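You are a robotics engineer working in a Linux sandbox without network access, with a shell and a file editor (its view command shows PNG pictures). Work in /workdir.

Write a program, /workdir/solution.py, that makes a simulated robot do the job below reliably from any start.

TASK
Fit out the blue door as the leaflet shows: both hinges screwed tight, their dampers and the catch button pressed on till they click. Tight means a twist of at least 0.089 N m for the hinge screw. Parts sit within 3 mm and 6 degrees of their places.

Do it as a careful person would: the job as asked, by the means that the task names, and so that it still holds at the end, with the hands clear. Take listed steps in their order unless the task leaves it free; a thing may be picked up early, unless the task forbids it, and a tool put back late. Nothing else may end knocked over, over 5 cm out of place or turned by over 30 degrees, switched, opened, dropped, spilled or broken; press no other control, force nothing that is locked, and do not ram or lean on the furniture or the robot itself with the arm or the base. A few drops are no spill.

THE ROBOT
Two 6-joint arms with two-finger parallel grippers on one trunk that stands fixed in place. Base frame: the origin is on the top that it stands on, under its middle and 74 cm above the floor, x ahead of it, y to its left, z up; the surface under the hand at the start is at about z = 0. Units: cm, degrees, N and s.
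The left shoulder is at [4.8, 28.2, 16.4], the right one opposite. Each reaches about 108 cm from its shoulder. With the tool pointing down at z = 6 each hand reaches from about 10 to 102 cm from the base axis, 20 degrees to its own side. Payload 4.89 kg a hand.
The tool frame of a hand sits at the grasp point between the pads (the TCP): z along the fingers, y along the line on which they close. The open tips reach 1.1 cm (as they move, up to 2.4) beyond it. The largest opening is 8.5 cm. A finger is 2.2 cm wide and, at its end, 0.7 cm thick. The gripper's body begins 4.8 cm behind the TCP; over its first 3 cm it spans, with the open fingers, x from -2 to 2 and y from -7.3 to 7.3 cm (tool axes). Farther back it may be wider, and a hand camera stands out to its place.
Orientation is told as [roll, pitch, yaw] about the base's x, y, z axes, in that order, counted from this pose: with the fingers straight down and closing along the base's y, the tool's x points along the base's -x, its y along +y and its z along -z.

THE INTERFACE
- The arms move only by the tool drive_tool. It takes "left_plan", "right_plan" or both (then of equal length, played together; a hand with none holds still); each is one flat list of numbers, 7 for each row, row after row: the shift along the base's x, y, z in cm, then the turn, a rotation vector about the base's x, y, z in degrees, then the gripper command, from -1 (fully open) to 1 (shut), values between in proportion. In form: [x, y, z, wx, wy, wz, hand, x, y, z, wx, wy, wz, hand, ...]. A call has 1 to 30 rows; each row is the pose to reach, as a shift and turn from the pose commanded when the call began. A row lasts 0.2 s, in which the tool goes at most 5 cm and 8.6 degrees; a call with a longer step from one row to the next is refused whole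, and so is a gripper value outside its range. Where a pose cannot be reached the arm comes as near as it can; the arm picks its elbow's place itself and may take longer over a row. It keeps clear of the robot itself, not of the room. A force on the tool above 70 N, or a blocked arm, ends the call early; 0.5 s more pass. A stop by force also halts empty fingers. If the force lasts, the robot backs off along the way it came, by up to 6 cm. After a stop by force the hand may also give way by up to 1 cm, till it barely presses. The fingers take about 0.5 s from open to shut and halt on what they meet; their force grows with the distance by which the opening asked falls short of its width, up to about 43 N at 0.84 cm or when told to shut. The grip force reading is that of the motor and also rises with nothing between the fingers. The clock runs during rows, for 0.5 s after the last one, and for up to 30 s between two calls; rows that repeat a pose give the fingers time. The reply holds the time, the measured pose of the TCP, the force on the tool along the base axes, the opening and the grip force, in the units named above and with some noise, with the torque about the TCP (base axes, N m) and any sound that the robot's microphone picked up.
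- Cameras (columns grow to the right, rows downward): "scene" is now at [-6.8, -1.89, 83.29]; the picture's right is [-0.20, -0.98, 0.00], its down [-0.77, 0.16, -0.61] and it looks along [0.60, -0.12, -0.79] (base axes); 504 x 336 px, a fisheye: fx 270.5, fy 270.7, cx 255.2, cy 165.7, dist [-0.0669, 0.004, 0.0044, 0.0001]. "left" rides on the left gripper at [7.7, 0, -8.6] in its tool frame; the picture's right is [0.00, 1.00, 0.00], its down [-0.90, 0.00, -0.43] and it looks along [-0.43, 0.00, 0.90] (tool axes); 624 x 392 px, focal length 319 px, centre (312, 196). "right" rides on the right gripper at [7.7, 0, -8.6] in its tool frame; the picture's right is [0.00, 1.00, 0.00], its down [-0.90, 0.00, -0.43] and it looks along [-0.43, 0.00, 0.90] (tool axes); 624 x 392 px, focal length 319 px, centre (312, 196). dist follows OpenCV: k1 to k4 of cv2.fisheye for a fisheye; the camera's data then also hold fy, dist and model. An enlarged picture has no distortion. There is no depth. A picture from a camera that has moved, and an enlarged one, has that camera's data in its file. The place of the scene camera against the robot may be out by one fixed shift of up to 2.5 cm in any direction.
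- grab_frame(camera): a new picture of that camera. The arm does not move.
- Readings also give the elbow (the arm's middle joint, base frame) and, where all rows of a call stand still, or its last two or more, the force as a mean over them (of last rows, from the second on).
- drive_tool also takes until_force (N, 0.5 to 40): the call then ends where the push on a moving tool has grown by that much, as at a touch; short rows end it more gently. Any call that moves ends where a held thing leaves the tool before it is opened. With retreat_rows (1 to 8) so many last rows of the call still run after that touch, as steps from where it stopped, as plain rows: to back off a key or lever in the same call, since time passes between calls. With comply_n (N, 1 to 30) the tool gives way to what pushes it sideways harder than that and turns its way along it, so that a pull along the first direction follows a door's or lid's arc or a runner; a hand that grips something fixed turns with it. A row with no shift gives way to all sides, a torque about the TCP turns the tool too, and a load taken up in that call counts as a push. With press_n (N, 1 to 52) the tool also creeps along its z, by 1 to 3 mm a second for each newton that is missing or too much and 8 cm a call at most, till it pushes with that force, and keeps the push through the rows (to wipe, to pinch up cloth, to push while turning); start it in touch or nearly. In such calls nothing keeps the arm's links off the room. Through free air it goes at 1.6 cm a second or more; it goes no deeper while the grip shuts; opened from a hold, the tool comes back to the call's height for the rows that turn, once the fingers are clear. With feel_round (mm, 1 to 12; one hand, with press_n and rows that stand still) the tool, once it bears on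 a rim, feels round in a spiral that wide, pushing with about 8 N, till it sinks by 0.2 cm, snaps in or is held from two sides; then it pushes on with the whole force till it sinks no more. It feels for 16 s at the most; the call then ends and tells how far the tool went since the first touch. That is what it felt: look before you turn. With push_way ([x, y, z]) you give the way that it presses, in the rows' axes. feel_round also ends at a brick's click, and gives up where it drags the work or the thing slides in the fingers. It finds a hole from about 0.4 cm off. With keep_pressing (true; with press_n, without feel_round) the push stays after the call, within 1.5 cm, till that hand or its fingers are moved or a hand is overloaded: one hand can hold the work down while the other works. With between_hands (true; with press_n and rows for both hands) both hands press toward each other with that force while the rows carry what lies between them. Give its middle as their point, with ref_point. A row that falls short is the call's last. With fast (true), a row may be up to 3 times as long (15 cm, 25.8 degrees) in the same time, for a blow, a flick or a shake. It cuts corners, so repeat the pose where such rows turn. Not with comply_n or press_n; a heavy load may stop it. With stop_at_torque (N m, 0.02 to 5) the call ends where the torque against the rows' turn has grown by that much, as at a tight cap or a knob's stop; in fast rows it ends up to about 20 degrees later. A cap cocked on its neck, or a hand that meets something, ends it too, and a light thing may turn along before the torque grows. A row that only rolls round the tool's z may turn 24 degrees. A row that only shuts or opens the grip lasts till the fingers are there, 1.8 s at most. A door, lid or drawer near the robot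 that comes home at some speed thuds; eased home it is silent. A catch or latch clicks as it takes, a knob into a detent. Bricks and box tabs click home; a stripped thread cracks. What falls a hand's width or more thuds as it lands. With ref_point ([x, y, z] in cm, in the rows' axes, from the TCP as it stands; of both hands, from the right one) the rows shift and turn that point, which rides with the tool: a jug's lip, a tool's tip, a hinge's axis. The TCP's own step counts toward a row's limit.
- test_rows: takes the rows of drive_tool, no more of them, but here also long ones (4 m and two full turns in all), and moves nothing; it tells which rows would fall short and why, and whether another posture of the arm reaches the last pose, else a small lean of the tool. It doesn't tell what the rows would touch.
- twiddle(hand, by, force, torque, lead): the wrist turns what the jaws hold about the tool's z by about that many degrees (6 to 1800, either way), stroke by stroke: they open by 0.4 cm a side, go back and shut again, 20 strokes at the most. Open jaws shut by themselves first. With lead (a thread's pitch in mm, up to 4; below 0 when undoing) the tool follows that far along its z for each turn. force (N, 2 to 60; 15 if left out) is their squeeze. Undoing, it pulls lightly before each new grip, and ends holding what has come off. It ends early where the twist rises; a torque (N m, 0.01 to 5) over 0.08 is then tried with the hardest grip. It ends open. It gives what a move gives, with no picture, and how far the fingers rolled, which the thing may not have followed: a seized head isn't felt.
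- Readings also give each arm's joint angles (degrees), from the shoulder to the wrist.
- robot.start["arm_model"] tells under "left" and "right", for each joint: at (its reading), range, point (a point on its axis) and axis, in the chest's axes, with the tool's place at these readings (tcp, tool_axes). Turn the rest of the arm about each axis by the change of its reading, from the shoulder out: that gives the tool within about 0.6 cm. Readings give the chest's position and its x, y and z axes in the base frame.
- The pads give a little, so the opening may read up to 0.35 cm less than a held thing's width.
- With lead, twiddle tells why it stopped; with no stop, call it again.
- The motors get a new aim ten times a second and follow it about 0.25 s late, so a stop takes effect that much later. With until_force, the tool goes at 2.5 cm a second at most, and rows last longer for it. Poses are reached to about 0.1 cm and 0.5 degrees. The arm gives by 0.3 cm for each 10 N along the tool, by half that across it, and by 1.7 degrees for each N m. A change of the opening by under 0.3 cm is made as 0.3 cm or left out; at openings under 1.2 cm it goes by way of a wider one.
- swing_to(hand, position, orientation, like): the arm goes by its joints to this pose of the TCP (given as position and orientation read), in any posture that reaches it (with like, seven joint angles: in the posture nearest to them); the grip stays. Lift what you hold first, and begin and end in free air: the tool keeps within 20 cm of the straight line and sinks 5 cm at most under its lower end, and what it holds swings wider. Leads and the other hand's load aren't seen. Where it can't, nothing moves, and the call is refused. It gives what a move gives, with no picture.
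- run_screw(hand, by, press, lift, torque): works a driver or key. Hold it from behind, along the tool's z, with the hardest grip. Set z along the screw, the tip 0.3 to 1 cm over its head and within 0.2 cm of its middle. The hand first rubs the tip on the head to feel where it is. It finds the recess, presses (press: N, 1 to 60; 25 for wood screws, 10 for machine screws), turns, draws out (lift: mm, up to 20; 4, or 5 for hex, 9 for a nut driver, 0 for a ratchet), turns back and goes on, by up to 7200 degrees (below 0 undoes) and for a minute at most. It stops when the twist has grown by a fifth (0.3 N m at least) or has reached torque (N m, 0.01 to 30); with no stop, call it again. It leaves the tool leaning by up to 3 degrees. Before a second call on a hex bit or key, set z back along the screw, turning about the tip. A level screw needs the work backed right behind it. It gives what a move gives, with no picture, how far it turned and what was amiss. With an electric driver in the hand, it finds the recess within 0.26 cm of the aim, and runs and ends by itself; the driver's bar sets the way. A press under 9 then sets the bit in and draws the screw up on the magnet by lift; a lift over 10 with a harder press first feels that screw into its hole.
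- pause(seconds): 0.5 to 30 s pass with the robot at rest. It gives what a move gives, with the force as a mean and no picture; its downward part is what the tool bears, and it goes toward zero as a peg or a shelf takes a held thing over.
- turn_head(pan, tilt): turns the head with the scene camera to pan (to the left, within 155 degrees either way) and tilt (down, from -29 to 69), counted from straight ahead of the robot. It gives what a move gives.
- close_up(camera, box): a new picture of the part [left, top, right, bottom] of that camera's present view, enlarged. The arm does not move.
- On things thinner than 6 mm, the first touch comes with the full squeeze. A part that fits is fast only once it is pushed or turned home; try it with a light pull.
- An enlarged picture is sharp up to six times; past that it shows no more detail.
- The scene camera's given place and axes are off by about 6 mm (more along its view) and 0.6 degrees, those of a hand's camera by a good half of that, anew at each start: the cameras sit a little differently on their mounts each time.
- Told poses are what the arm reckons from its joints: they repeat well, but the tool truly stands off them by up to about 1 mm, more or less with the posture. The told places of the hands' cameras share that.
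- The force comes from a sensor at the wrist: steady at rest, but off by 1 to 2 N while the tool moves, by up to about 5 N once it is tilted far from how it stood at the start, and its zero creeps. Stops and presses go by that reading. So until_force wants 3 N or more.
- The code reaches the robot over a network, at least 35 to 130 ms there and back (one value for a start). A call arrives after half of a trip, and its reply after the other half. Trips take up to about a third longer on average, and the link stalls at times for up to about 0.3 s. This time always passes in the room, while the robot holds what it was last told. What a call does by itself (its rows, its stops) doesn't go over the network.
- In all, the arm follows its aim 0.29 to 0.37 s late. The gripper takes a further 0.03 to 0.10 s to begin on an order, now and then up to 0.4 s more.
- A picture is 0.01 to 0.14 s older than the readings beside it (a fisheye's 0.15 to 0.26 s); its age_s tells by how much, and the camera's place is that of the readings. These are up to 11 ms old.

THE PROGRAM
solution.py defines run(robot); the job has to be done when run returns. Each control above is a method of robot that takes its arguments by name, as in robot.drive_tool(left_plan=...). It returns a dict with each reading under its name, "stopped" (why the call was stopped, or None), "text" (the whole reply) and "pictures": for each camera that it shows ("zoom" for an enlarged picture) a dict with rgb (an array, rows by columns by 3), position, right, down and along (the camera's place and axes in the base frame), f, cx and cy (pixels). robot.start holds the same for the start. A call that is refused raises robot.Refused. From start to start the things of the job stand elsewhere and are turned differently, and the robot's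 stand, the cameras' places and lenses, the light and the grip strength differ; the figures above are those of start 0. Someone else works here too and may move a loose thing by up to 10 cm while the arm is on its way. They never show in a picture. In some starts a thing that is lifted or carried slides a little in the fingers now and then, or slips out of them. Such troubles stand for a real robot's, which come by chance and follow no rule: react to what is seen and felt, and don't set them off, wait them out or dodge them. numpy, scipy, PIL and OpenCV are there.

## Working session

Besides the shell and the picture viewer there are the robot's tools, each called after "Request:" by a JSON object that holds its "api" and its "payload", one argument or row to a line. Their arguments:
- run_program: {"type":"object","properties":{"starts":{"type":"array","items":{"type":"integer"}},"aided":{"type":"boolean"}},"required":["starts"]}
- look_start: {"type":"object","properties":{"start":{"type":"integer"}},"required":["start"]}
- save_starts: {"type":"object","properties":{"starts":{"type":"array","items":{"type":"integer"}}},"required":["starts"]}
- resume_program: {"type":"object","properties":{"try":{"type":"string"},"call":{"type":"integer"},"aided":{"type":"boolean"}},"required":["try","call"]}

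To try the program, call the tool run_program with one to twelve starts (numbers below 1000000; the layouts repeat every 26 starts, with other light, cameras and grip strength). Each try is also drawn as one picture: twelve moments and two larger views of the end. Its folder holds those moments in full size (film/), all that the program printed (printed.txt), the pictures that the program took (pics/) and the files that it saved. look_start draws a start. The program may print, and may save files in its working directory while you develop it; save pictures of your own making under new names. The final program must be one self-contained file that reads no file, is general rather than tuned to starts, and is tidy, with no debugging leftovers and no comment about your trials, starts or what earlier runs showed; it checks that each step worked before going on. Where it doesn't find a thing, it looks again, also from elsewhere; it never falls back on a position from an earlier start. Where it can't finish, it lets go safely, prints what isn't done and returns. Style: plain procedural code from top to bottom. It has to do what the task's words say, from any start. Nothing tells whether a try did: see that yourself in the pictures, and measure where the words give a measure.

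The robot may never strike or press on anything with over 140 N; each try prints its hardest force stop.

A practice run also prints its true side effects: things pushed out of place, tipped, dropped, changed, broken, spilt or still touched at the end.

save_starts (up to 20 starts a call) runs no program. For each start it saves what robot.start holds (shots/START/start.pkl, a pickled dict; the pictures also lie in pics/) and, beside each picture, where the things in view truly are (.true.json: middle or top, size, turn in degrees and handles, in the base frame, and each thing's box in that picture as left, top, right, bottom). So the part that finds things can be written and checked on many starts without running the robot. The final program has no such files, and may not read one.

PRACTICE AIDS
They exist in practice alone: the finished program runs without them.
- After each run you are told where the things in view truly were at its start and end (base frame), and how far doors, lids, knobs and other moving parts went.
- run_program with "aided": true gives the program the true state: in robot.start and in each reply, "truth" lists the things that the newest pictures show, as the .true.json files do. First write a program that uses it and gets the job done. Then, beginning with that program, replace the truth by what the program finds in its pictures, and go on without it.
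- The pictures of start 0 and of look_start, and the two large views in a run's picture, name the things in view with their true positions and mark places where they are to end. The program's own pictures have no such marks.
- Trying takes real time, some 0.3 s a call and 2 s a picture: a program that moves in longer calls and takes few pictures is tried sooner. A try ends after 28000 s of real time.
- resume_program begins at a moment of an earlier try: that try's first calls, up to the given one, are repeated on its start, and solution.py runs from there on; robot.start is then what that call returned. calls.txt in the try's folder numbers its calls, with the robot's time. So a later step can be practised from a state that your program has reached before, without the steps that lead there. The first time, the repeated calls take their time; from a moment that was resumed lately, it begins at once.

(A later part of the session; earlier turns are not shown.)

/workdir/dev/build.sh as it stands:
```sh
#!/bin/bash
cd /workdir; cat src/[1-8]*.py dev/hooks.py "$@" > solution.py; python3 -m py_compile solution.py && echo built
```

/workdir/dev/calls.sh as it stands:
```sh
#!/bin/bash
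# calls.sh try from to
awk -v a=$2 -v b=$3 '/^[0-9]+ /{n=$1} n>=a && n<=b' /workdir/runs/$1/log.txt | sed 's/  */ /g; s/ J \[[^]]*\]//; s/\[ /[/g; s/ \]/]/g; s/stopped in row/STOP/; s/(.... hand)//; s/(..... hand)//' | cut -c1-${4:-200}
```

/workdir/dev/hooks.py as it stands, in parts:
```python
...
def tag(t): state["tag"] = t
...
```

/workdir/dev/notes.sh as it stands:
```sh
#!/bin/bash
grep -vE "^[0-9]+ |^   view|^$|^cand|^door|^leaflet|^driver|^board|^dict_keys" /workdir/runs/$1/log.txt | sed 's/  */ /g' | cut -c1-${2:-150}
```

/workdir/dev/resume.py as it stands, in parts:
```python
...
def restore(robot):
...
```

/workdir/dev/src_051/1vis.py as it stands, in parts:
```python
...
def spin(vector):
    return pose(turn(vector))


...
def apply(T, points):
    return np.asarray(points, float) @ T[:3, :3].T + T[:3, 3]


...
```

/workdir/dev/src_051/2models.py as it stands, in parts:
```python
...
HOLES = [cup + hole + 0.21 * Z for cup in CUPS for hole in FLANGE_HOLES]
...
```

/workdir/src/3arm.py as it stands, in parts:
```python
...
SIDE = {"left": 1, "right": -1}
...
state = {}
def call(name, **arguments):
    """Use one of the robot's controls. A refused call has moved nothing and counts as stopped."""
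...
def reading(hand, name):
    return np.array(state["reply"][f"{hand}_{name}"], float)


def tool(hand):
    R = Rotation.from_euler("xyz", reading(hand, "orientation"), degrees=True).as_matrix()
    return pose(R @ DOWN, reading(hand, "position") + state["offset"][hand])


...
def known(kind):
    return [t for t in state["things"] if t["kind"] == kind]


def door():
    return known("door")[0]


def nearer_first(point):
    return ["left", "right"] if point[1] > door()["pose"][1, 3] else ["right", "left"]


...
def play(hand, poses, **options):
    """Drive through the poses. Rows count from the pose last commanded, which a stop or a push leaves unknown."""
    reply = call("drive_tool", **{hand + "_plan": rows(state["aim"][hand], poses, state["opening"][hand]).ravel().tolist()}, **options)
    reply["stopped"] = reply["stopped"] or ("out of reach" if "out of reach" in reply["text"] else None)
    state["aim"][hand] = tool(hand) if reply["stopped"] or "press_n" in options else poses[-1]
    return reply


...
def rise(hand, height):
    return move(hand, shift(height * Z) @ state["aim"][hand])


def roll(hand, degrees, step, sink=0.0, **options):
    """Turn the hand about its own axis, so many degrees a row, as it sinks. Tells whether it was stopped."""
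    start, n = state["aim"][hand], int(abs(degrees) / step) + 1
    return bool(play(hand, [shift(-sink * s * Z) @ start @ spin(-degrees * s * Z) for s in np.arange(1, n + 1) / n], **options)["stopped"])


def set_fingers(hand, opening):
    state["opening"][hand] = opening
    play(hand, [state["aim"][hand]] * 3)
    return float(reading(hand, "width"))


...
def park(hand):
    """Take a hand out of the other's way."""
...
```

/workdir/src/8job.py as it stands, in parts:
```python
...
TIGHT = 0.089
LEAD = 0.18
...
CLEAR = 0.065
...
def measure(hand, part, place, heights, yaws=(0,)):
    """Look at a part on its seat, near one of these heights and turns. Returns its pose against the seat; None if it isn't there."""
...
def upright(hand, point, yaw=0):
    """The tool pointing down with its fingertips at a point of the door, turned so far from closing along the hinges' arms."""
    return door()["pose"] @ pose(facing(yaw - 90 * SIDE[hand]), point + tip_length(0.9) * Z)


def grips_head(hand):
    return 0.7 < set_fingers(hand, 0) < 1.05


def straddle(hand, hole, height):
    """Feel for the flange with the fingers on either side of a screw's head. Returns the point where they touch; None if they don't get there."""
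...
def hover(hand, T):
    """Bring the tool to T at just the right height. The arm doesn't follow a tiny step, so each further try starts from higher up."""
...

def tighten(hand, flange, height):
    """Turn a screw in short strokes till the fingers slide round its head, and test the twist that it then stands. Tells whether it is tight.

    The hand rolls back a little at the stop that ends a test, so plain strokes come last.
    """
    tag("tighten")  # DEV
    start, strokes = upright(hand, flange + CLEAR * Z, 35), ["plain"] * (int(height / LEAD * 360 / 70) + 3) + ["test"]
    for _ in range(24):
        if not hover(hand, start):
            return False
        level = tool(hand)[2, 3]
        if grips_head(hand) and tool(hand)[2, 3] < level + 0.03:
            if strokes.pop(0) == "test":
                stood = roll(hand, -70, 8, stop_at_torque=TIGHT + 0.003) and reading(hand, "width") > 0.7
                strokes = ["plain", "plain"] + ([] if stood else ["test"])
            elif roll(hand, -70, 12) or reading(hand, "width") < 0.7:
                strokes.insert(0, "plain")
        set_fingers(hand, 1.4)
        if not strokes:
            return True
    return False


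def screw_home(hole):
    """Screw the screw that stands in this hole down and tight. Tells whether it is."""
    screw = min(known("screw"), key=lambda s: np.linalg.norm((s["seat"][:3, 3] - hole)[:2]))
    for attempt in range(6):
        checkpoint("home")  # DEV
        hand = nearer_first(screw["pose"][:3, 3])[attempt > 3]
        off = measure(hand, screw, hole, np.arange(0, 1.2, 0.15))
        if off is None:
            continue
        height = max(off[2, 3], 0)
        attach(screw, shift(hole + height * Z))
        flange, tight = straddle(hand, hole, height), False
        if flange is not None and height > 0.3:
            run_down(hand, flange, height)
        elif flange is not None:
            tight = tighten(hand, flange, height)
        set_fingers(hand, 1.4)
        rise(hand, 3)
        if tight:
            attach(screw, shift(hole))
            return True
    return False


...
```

Request:
{"api": "resume_program", "payload": {
  "try": "054_start164",
  "call": 1028
}}

```text
start 164: the program ran to its end; ended at 3607 s after 1010 calls; force stops 0; side effects: none; picture: runs/056_start164/film.png
truly, at the start (base frame, cm): top-box door middle [36.0, 0.0, 0.9], turned -90.0 degrees; concealed hinge middle [19.4, 35.3, 1.2], turned 112.0 degrees; concealed hinge middle [30.5, 22.0, 1.9], turned 126.0 degrees; hinge screw middle [47.8, -33.9, 1.2], turned 7.0 degrees; soft-close damper middle [48.9, 18.2, 1.4], turned -77.0 degrees; soft-close damper middle [41.7, 19.6, 1.9], turned -65.0 degrees; screw parts board middle [36.0, -29.5, 1.0], turned -90.0 degrees; hinge leaflet middle [63.0, 43.7, 13.3], turned -90.0 degrees; stubby screwdriver middle [30.0, -31.0, 2.6], turned -90.0 degrees; hinge parts board middle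 [35.7, 29.7, 1.1], turned -93.0 degrees
truly, at the end (base frame, cm): top-box door middle [36.0, 0.2, 0.9], turned -91.0 degrees; concealed hinge middle [48.6, 8.6, 2.1], turned -90.0 degrees; concealed hinge middle [48.4, -8.4, 2.1], turned -90.0 degrees; hinge screw middle [45.2, -5.8, 1.6], turned 143.0 degrees; hinge screw middle [45.1, -11.0, 1.6], turned -16.0 degrees; soft-close damper middle [48.9, 18.2, 1.4], turned -77.0 degrees; soft-close damper middle [41.7, 19.6, 1.9], turned -65.0 degrees; catch button middle [42.2, -22.9, 1.9], turned 93.0 degrees; hinge leaflet middle [63.0, 43.7, 13.3], turned -90.0 degrees; stubby screwdriver middle [30.0, -31.0, 2.6], turned -90.0 degrees; hinge parts board middle [35.7, 29.7, 1.1], turned -93.0 degrees; screw parts board middle [36.0, -29.5, 1.0], turned -90.0 degrees
['stopped in row 3 (left hand): the torque grew by the amount asked; the commanded pose is now the measured one']
left forward 0.03 [3, 3, 3]
left forward 0.06 [3, 3, 3]
left forward 0.075 [3, 3, 4]
left forward 0.089 [4, 4, 8]
left forward 0.1 [4, 4, 4]
left forward 0.115 [24, 14, 14]
left back 0.03 [2, 3, 3]
left back 0.06 [2, 3, 3]
left back 0.075 [3, 3, 4]
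left back 0.089 [3, 4, 4]
left back 0.1 [4, None, 4]
left back 0.115 [None, None, None]
['stopped in row 3 (right hand): the torque grew by the amount asked; the commanded pose is now the measured one']
right forward 0.03 [3, 2, 3]
right forward 0.06 [3, 4, 3]
right forward 0.075 [3, 3, 4]
right forward 0.089 [4, 4, 4]
right forward 0.1 [5, 4, 4]
right forward 0.115 [15, 19, 19]
right back 0.03 [2, 3, 3]
right back 0.06 [3, 3, 3]
right back 0.075 [3, 3, 3]
right back 0.089 [3, 3, 3]
right back 0.1 [4, 3, 7]
right back 0.115 [None, None, None]
```

```bash
cd /workdir && cat > dev/x_creep.py <<'EOF'
def true_yaw(hand, hole):
    r = call("grab_frame", camera=hand)
    p = apply(door()["pose"], hole)
    ts = [t for t in r["truth"] if t["name"] == "hinge screw"]
    t = min(ts, key=lambda t: np.linalg.norm(np.array(t["centre"][:2]) - p[:2]))
    return t["yaw"]
def run(robot):
    restore(robot)
    for hole in HOLES[1:3]:
        screw = min(known("screw"), key=lambda s: np.linalg.norm((s["seat"][:3, 3] - hole)[:2]))
        hand = nearer_first(screw["pose"][:3, 3])[0]
        off = measure(hand, screw, hole, [0, 1.0])
        flange = straddle(hand, hole, 0)
        tag("tighten")
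        def stroke(deg, step, yaw=35, **o):
            hover(hand, upright(hand, flange + CLEAR * Z, yaw)); grips_head(hand)
            start, n = state["aim"][hand], int(abs(deg) / step)
            r = play(hand, [start @ spin(deg * s * Z) for s in np.arange(1, n + 1) / n], **o)
            m = re.search(r"stopped in row (\d+)", r["text"])
            tq = reading(hand, "torque")[2]
            set_fingers(hand, 1.4)
            return (true_yaw(hand, hole), round(float(tq), 2)) + ((m and int(m[1]),) if o else ())
        print(hand, "start", true_yaw(hand, hole))
        print("plain", [stroke(70, 12) for _ in range(5)])
        print("slow 1", [stroke(30, 1) for _ in range(4)])
        print("slow .4", [stroke(12, 0.4) for _ in range(3)])
        print("loosen", stroke(-40, 5, -20))
        for limit in (0.02, 0.03, 0.05, 0.07, 0.089, 0.10, 0.11, 0.12, 0.13, 0.14):
            print(limit, [stroke(21, 0.7, stop_at_torque=limit) for _ in range(3 if limit in (0.02,) or limit > 0.1 else 1)])
        print("plain", [stroke(70, 12) for _ in range(2)])
        rise(hand, 3)
    for hand in SIDE: park(hand)
EOF
python3 dev/resume.py runs/054_start164/ck1028_damper.pkl dev/x_creep.py
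```

```text
built
```

Request:
{"api": "resume_program", "payload": {
  "try": "054_start164",
  "call": 1028,
  "aided": true
}}

```text
start 164: the program ran to its end; ended at 2465 s after 411 calls; force stops 0; side effects: none; picture: runs/057_start164/film.png
truly, at the start (base frame, cm): top-box door middle [36.0, 0.0, 0.9], turned -90.0 degrees; concealed hinge middle [19.4, 35.3, 1.2], turned 112.0 degrees; concealed hinge middle [30.5, 22.0, 1.9], turned 126.0 degrees; hinge screw middle [47.8, -33.9, 1.2], turned 7.0 degrees; soft-close damper middle [48.9, 18.2, 1.4], turned -77.0 degrees; soft-close damper middle [41.7, 19.6, 1.9], turned -65.0 degrees; screw parts board middle [36.0, -29.5, 1.0], turned -90.0 degrees; hinge leaflet middle [63.0, 43.7, 13.3], turned -90.0 degrees; stubby screwdriver middle [30.0, -31.0, 2.6], turned -90.0 degrees; hinge parts board middle [35.7, 29.7, 1.1], turned -93.0 degrees
truly, at the end (base frame, cm): top-box door middle [36.0, 0.2, 0.9], turned -90.0 degrees; concealed hinge middle [48.6, 8.6, 2.1], turned -90.0 degrees; concealed hinge middle [48.5, -8.4, 2.1], turned -90.0 degrees; hinge screw middle [45.3, 11.2, 1.6], turned -179.0 degrees; hinge screw middle [45.2, -5.8, 1.6], turned 130.0 degrees; hinge screw middle [45.2, -11.0, 1.6], turned -17.0 degrees; hinge screw middle [45.3, 6.0, 1.6], turned -20.0 degrees; soft-close damper middle [48.9, 18.2, 1.4], turned -77.0 degrees; soft-close damper middle [41.7, 19.6, 1.9], turned -65.0 degrees; catch button middle [42.2, -22.9, 1.9], turned 93.0 degrees; hinge leaflet middle [63.0, 43.7, 13.3], turned -90.0 degrees; stubby screwdriver middle [30.0, -31.0, 2.6], turned -90.0 degrees; hinge parts board middle [35.7, 29.7, 1.1], turned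 -93.0 degrees; screw parts board middle [36.0, -29.5, 1.0], turned -90.0 degrees
left start -18.0
plain [(-18.0, 0.05), (-18.0, 0.06), (-18.0, 0.06), (-18.0, 0.06), (-18.0, 0.04)]
slow 1 [(-19.0, 0.08), (-19.0, 0.09), (-19.0, 0.09), (-20.0, 0.09)]
slow .4 [(-20.0, 0.05), (-20.0, 0.06), (-21.0, 0.03)]
loosen (-13.0, -0.04)
0.02 [(-13.0, -0.05, 2), (-13.0, -0.05, 3), (-13.0, -0.07, 2)]
0.03 [(-13.0, -0.06, 3)]
0.05 [(-14.0, -0.07, 2)]
0.07 [(-14.0, -0.06, 3)]
0.089 [(-15.0, -0.1, 3)]
0.1 [(-16.0, -0.09, 3)]
0.11 [(-16.0, -0.04, 3), (-16.0, -0.08, 4), (-17.0, -0.03, 3)]
0.12 [(-17.0, -0.07, 3), (-18.0, 0.02, None), (-18.0, -0.07, 3)]
0.13 [(-18.0, -0.05, None), (-19.0, 0.06, None), (-19.0, -0.04, None)]
0.14 [(-19.0, -0.09, 3), (-19.0, -0.05, None), (-20.0, 0.01, None)]
plain [(-20.0, 0.07), (-20.0, 0.06)]
right start 132.0
plain [(132.0, 0.09), (131.0, 0.1), (131.0, 0.09), (131.0, 0.06), (131.0, 0.09)]
slow 1 [(130.0, 0.09), (130.0, 0.13), (130.0, 0.06), (130.0, 0.09)]
slow .4 [(129.0, 0.02), (129.0, 0.04), (129.0, 0.0)]
loosen (168.0, -0.03)
0.02 [(147.0, -0.02, None), (139.0, -0.04, 14), (139.0, -0.03, 3)]
0.03 [(139.0, -0.04, 3)]
0.05 [(137.0, -0.05, 5)]
0.07 [(136.0, -0.03, 3)]
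0.089 [(134.0, -0.04, 26)]
0.1 [(134.0, -0.08, 3)]
0.11 [(133.0, 0.07, None), (133.0, -0.09, 3), (133.0, -0.02, 3)]
0.12 [(132.0, 0.05, None), (132.0, 0.07, None), (131.0, 0.06, None)]
0.13 [(131.0, 0.05, None), (131.0, 0.05, None), (131.0, 0.05, None)]
0.14 [(131.0, 0.06, None), (131.0, 0.02, None), (131.0, 0.08, None)]
plain [(130.0, 0.08), (130.0, 0.07)]
```

```bash
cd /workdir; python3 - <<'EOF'
p='src/8job.py'; s=open(p).read()
old=s[s.index('def tighten(hand, flange, height):'):s.index('def screw_home(hole):')]
new='''def tighten(hand, flange, height):
    """Turn a screw in short strokes till the fingers slide round its head, and test the twist that it then stands. Tells whether it is tight.

    The hand rolls back a little at the stop that ends a test, so slow strokes follow, which draw the screw tighter still.
    """
    tag("tighten")  # DEV
    start, strokes = upright(hand, flange + CLEAR * Z, 35), ["quick"] * (int(height / LEAD * 360 / 70) + 3) + ["test"]
    for _ in range(30):
        if not hover(hand, start):
            return False
        level = tool(hand)[2, 3]
        if grips_head(hand) and tool(hand)[2, 3] < level + 0.03:
            stroke = strokes.pop(0)
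            if stroke == "test":
                stood = roll(hand, -70, 8, stop_at_torque=TIGHT + 0.003) and reading(hand, "width") > 0.7
                strokes = ["slow"] * 4 if stood else ["quick", "quick", "test"]
            elif roll(hand, -70, 12 if stroke == "quick" else 2.4) or reading(hand, "width") < 0.7:
                strokes.insert(0, stroke)
        set_fingers(hand, 1.4)
        if not strokes:
            return True
    return False


'''
s=s.replace(old,new); open(p,'w').write(s)
EOF
dev/notes.sh 054_start163 140 | grep -v "^wide\|^pull\|^flange\|^level" | grep -n -B8 -A14 "SETBACK fast"; dev/notes.sh 054_start163 140 | grep "measured hinge"; echo; dev/notes.sh 054_start172 140 | grep "measured hinge\|SETBACK\|SLIPPED\|CHECKPOINT.*screw\|PLAN"; grep NOREACH runs/054_start172/log.txt | awk '{print $2}' | tr '\n' ' '
```

```text
126-hover [ 0.024 -0.103 0. ] 0.6 share 0.57
127-track door [-0.002 -0.011 0.01 ] [0.34, -0.31] share 0.46
128-hinge [-0.072 -0.003] -0.14 share 0.34
129-load damper [0. 0.002 0. ] [-2.794 -0.376 2.596] share 0.63 plain 0.61
130-entry [0. 0. 0.] [ 0.038 -0.016 0.038]
131-CHECKPOINT 1005 fast real 2331 cpu 144
132-track door [0.032 0.005 0.019] [0.34, -0.02] share 0.37
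133-measured damper [ 0.038 -0.009 0.193] [-0.768 0.446 -0.356] share 0.60
134:SETBACK fast
135-CHECKPOINT 1025 damper real 2401 cpu 145
136-located damper [45.557 -8.901 3.702] from [44.543 -8.85 3.826] tilt 0.0 share 0.60
137-PLAN damper {'cost': -1.62, 'contact': [-0.0, -0.0, 1.97], 'width': 2.3, 'opening': 3.3, 'up': [0.0, 0.0, 1.0], 'rough': False, 'gap': 0.6, 
138-hover [-0.018 0.017 0. ] 0.1 share 0.70
139-track door [ 0.104 -0.033 -0.011] [0.34, -0.08] share 0.43
140-hinge [0.043 0.007] -0.17 share 0.47
141-load damper [ 0.002 -0.023 0.001] [-0.013 0.329 0.437] share 0.67 plain 0.67
142-entry [0. 0. 0.] [0.014 0.022 0.087]
143-CHECKPOINT 1059 fast real 2487 cpu 149
144-track door [0.018 0.018 0.015] [0.34, 0.3] share 0.36
145-measured damper [0.041 0.025 0.173] [0.851 0.753 0.169] share 0.54
146-track door [0.023 0.042 0.016] [0.34, 0.03] share 0.33
147-measured damper [-0.004 -0.007 0.021] [0.258 0.215 0.099] share 0.59
148-CHECKPOINT 1086 button real 2534 cpu 152
measured hinge [ 0.006 -0.005 0.042] [-0.223 0.671 0.148] share 0.55
measured hinge [ 0.06 -0.005 0.054] [-0.409 -0.358 0.087] share 0.61
measured hinge [ 0.018 -0.008 0.06 ] [-0.236 0.649 0.154] share 0.52
measured hinge [-0.03 -0.018 0.082] [-0.194 0.235 4.612] share 0.59
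measured hinge [0.008 0.029 0.08 ] [-0.212 -0.354 0.366] share 0.60
measured hinge [0.02 0.05 0.087] [-0.348 0.392 0.282] share 0.62

PLAN hinge {'cost': -1.62, 'contact': [0.0, -0.0, 2.0], 'width': 1.4, 'opening': 2.4, 'up': [-0.0, 0.0, 1.0], 'rough': False, 'gap': 0.6, 'h
measured hinge [ 0.036 -0.074 0.069] [-0.223 0.161 0.002] share 0.69
PLAN hinge {'cost': -0.72, 'contact': [0.0, -0.0, 2.3], 'width': 1.4, 'opening': 2.4, 'up': [0.0, -0.0, 1.0], 'rough': False, 'gap': 0.6, 'h
measured hinge [ 0.029 -0.069 0.079] [-0.179 -0.129 0.296] share 0.64
CHECKPOINT 290 screw real 335 cpu 35
measured hinge [ 0.022 -0.082 0.031] [-0.013 -0.322 -0.125] share 0.65
PLAN screw {'cost': 0.02, 'contact': [-0.85, 0.0, 2.18], 'width': 0.88, 'opening': 1.88, 'up': [0.0, 0.0, 1.0], 'rough': False, 'gap': 0.28,
CHECKPOINT 354 screw real 520 cpu 62
PLAN screw {'cost': -1.55, 'contact': [0.0, -0.0, 2.18], 'width': 0.88, 'opening': 1.88, 'up': [0.0, 0.0, 1.0], 'rough': False, 'gap': 0.57,
CHECKPOINT 377 screw real 636 cpu 81
PLAN screw {'cost': -0.03, 'contact': [-0.85, -0.0, 2.18], 'width': 0.88, 'opening': 1.88, 'up': [0.0, 0.0, 1.0], 'rough': False, 'gap': 0.3
CHECKPOINT 409 screw real 746 cpu 99
measured hinge [0.025 0.002 0.082] [-0.085 0.259 -6.222] share 0.62
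measured hinge [0.055 0.031 0.056] [-0.223 -0.118 -0.108] share 0.64
PLAN screw {'cost': 0.01, 'contact': [-0.85, 0.0, 2.18], 'width': 0.88, 'opening': 1.88, 'up': [0.0, 0.0, 1.0], 'rough': False, 'gap': 0.3, 
CHECKPOINT 467 screw real 885 cpu 119
PLAN screw {'cost': 4.7, 'contact': [1.5, -0.0, 2.18], 'width': 1.26, 'opening': 2.26, 'up': [0.0, 0.0, 1.0], 'rough': True, 'gap': 0.43, 'h
SETBACK take
CHECKPOINT 489 screw real 925 cpu 125
PLAN screw {'cost': 1.79, 'contact': [1.03, 0.0, 2.17], 'width': 1.7, 'opening': 2.7, 'up': [0.0, -0.0, 1.0], 'rough': np.True_, 'gap': 0.2,
SLIPPED OUT
SETBACK take
CHECKPOINT 521 screw real 969 cpu 131
PLAN screw {'cost': -0.03, 'contact': [-0.85, -0.0, 2.18], 'width': 0.88, 'opening': 1.88, 'up': [0.0, 0.0, 1.0], 'rough': False, 'gap': 0.3
PLAN damper {'cost': -1.62, 'contact': [0.0, 0.0, 1.97], 'width': 2.3, 'opening': 3.3, 'up': [0.0, 0.0, 1.0], 'rough': False, 'gap': 0.6, 'h
PLAN damper {'cost': -1.62, 'contact': [0.0, -0.0, 1.97], 'width': 2.3, 'opening': 3.3, 'up': [-0.0, 0.0, 1.0], 'rough': False, 'gap': 0.6, 
PLAN button {'cost': -1.62, 'contact': [-0.0, 0.0, 2.13], 'width': 2.0, 'opening': 3.0, 'up': [0.0, -0.0, 1.0], 'rough': False, 'gap': 0.6, 
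150 151 152 153 154 155 156 157 158 159 160 161 162 163 164 165 166 167 168 169 170 306 307 308 309 310 311 312 313 314 315 316 317 318 319 320 321 322 323 324 325 326 
```

```bash
cd /workdir && dev/calls.sh 054_start163 1014 1025 230 | grep -v view | sed -E 's/ t [0-9.]+//' | cut -c1-200; for r in runs/054_* runs/051_*; do echo -n "${r:9} "; grep "press_n" $r/log.txt | sed -E "s/.*'press_n': ([0-9]+)\}.*F \[([^]]*)\].*\|(.*)/\1:\3/" | sed -E 's/heard[^ ]* .*(snap|click).*/SNAP/; s/: *the push.*/:/; s/ //g' | cut -c1-12 | tr '\n' ' '; echo; done
```

```text
1016 press l n 3 p [40.84 -16.26 13.58] o [0.2, -2.4, 179.4] F [-1.1, 0.9, 0.1] Tq [-0.13, -0.14, -0.02] w 0.0 g 37.9 | 
1018 press l n 14 p [44.34 -8.83 8.19] o [-0.1, -0.2, -90.3] F [-0.3, 1.4, 0.6] Tq [-0.22, -0.04, -0.01] w 0.0 g 37.2 | 
1019 press l n 15 {'until_force': 5} p [44.35 -8.86 7.1] o [-0.1, -0.1, -90.4] F [-0.3, 0.5, 1.3] Tq [-0.08, -0.05, -0.01] w 0.0 g 38.1 | STOP 14 : the force on the tool changed by as much as was aske
1020 press l n 10 {'press_n': 22} p [44.37 -8.88 7.04] o [0.0, -0.1, -90.4] F [-4.9, 5.0, 21.3] Tq [0.05, 0.06, -0.01] w 0.0 g 36.9 | 
1021 press l n 10 {'press_n': 30} p [44.4 -8.91 6.95] o [0.1, -0.1, -90.4] F [-4.3, 6.8, 30.8] Tq [0.14, 0.08, 0.0] w 0.0 g 37.1 | 
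1022 press l n 10 {'press_n': 38} p [44.41 -8.92 6.95] o [0.2, -0.2, -90.3] F [-5.3, 5.1, 36.4] Tq [0.13, 0.08, 0.02] w 0.0 g 37.3 | 
1023 press l n 10 {'press_n': 45} p [44.43 -8.93 6.95] o [0.2, -0.2, -90.3] F [-7.1, 6.6, 46.0] Tq [0.23, 0.15, 0.07] w 0.0 g 36.7 | 
1024 press l n 10 {'press_n': 52} p [44.49 -8.95 6.91] o [0.3, -0.2, -90.2] F [-6.5, 7.8, 51.9] Tq [0.2, 0.19, 0.07] w 0.0 g 37.1 | 
1025 press l n 4 p [44.31 -8.84 7.62] o [-0.1, -0.2, -90.4] F [-0.3, 0.8, -0.5] Tq [-0.12, -0.03, -0.03] w 0.0 g 37.6 | 
SETBACK fast
CHECKPOINT 1025 damper real 2401 cpu 145
start157 22: 30:SNAP 22: 30:SNAP 22:SNAP 
start158 22:SNAP 22: 30:SNAP 22:SNAP 
start162 22: 30:SNAP 22: 30: 38:SNAP 22: 30:SNAP 
start163 22:SNAP 22: 30: 38: 45: 52: 22:SNAP 22: 30:SNAP 
start164 22:SNAP 22:SNAP 22: 30:SNAP 
start165 22:SNAP 22: 30:SNAP 22: 30:SNAP 
start167 22: 30:SNAP 22: 30:SNAP 22:SNAP 
start172 22: 30:SNAP 22:SNAP 22: 30:SNAP 
start174 22: 30: 38:SNAP 22: 30:SNAP 22:SNAP 
start176 22:SNAP 22:SNAP 22: 30:SNAP 
start177 22: 30:SNAP 22: 30: 38:SNAP 22:SNAP 
start181 22:stopssofa 30:SNAP 22:SNAP 22:SNAP 
start134 22:SNAP 22: 30:SNAP 22:SNAP 
start135 22:SNAP 22:stopssofa 30:stopssofa 38:SNAP 22:stopssofa 30:SNAP 
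start140 22:SNAP 22:SNAP 22:SNAP 
start142 
start143 22: 30:SNAP 22:SNAP 22: 30:SNAP 
start144 22: 30:SNAP 22:SNAP 22: 30:SNAP 
start145 22: 30: 38:SNAP 22:SNAP 22: 30:SNAP 
start147 22: 30:SNAP 22: 30:SNAP 22: 30:SNAP 
start149 22: 30:SNAP 22: 30:SNAP 22: 30:SNAP 
start152 22: 30: 38:SNAP 22: 30: 38:SNAP 22: 30:SNAP 
start153 22:stopssofa 30:stopssofa 38:SNAP 22:stopssofa 30:stopssofa 38:SNAP 22:stopssofa 30:SNAP 
start154 22: 30: 38:SNAP 22: 30:SNAP 22: 30:SNAP 
```

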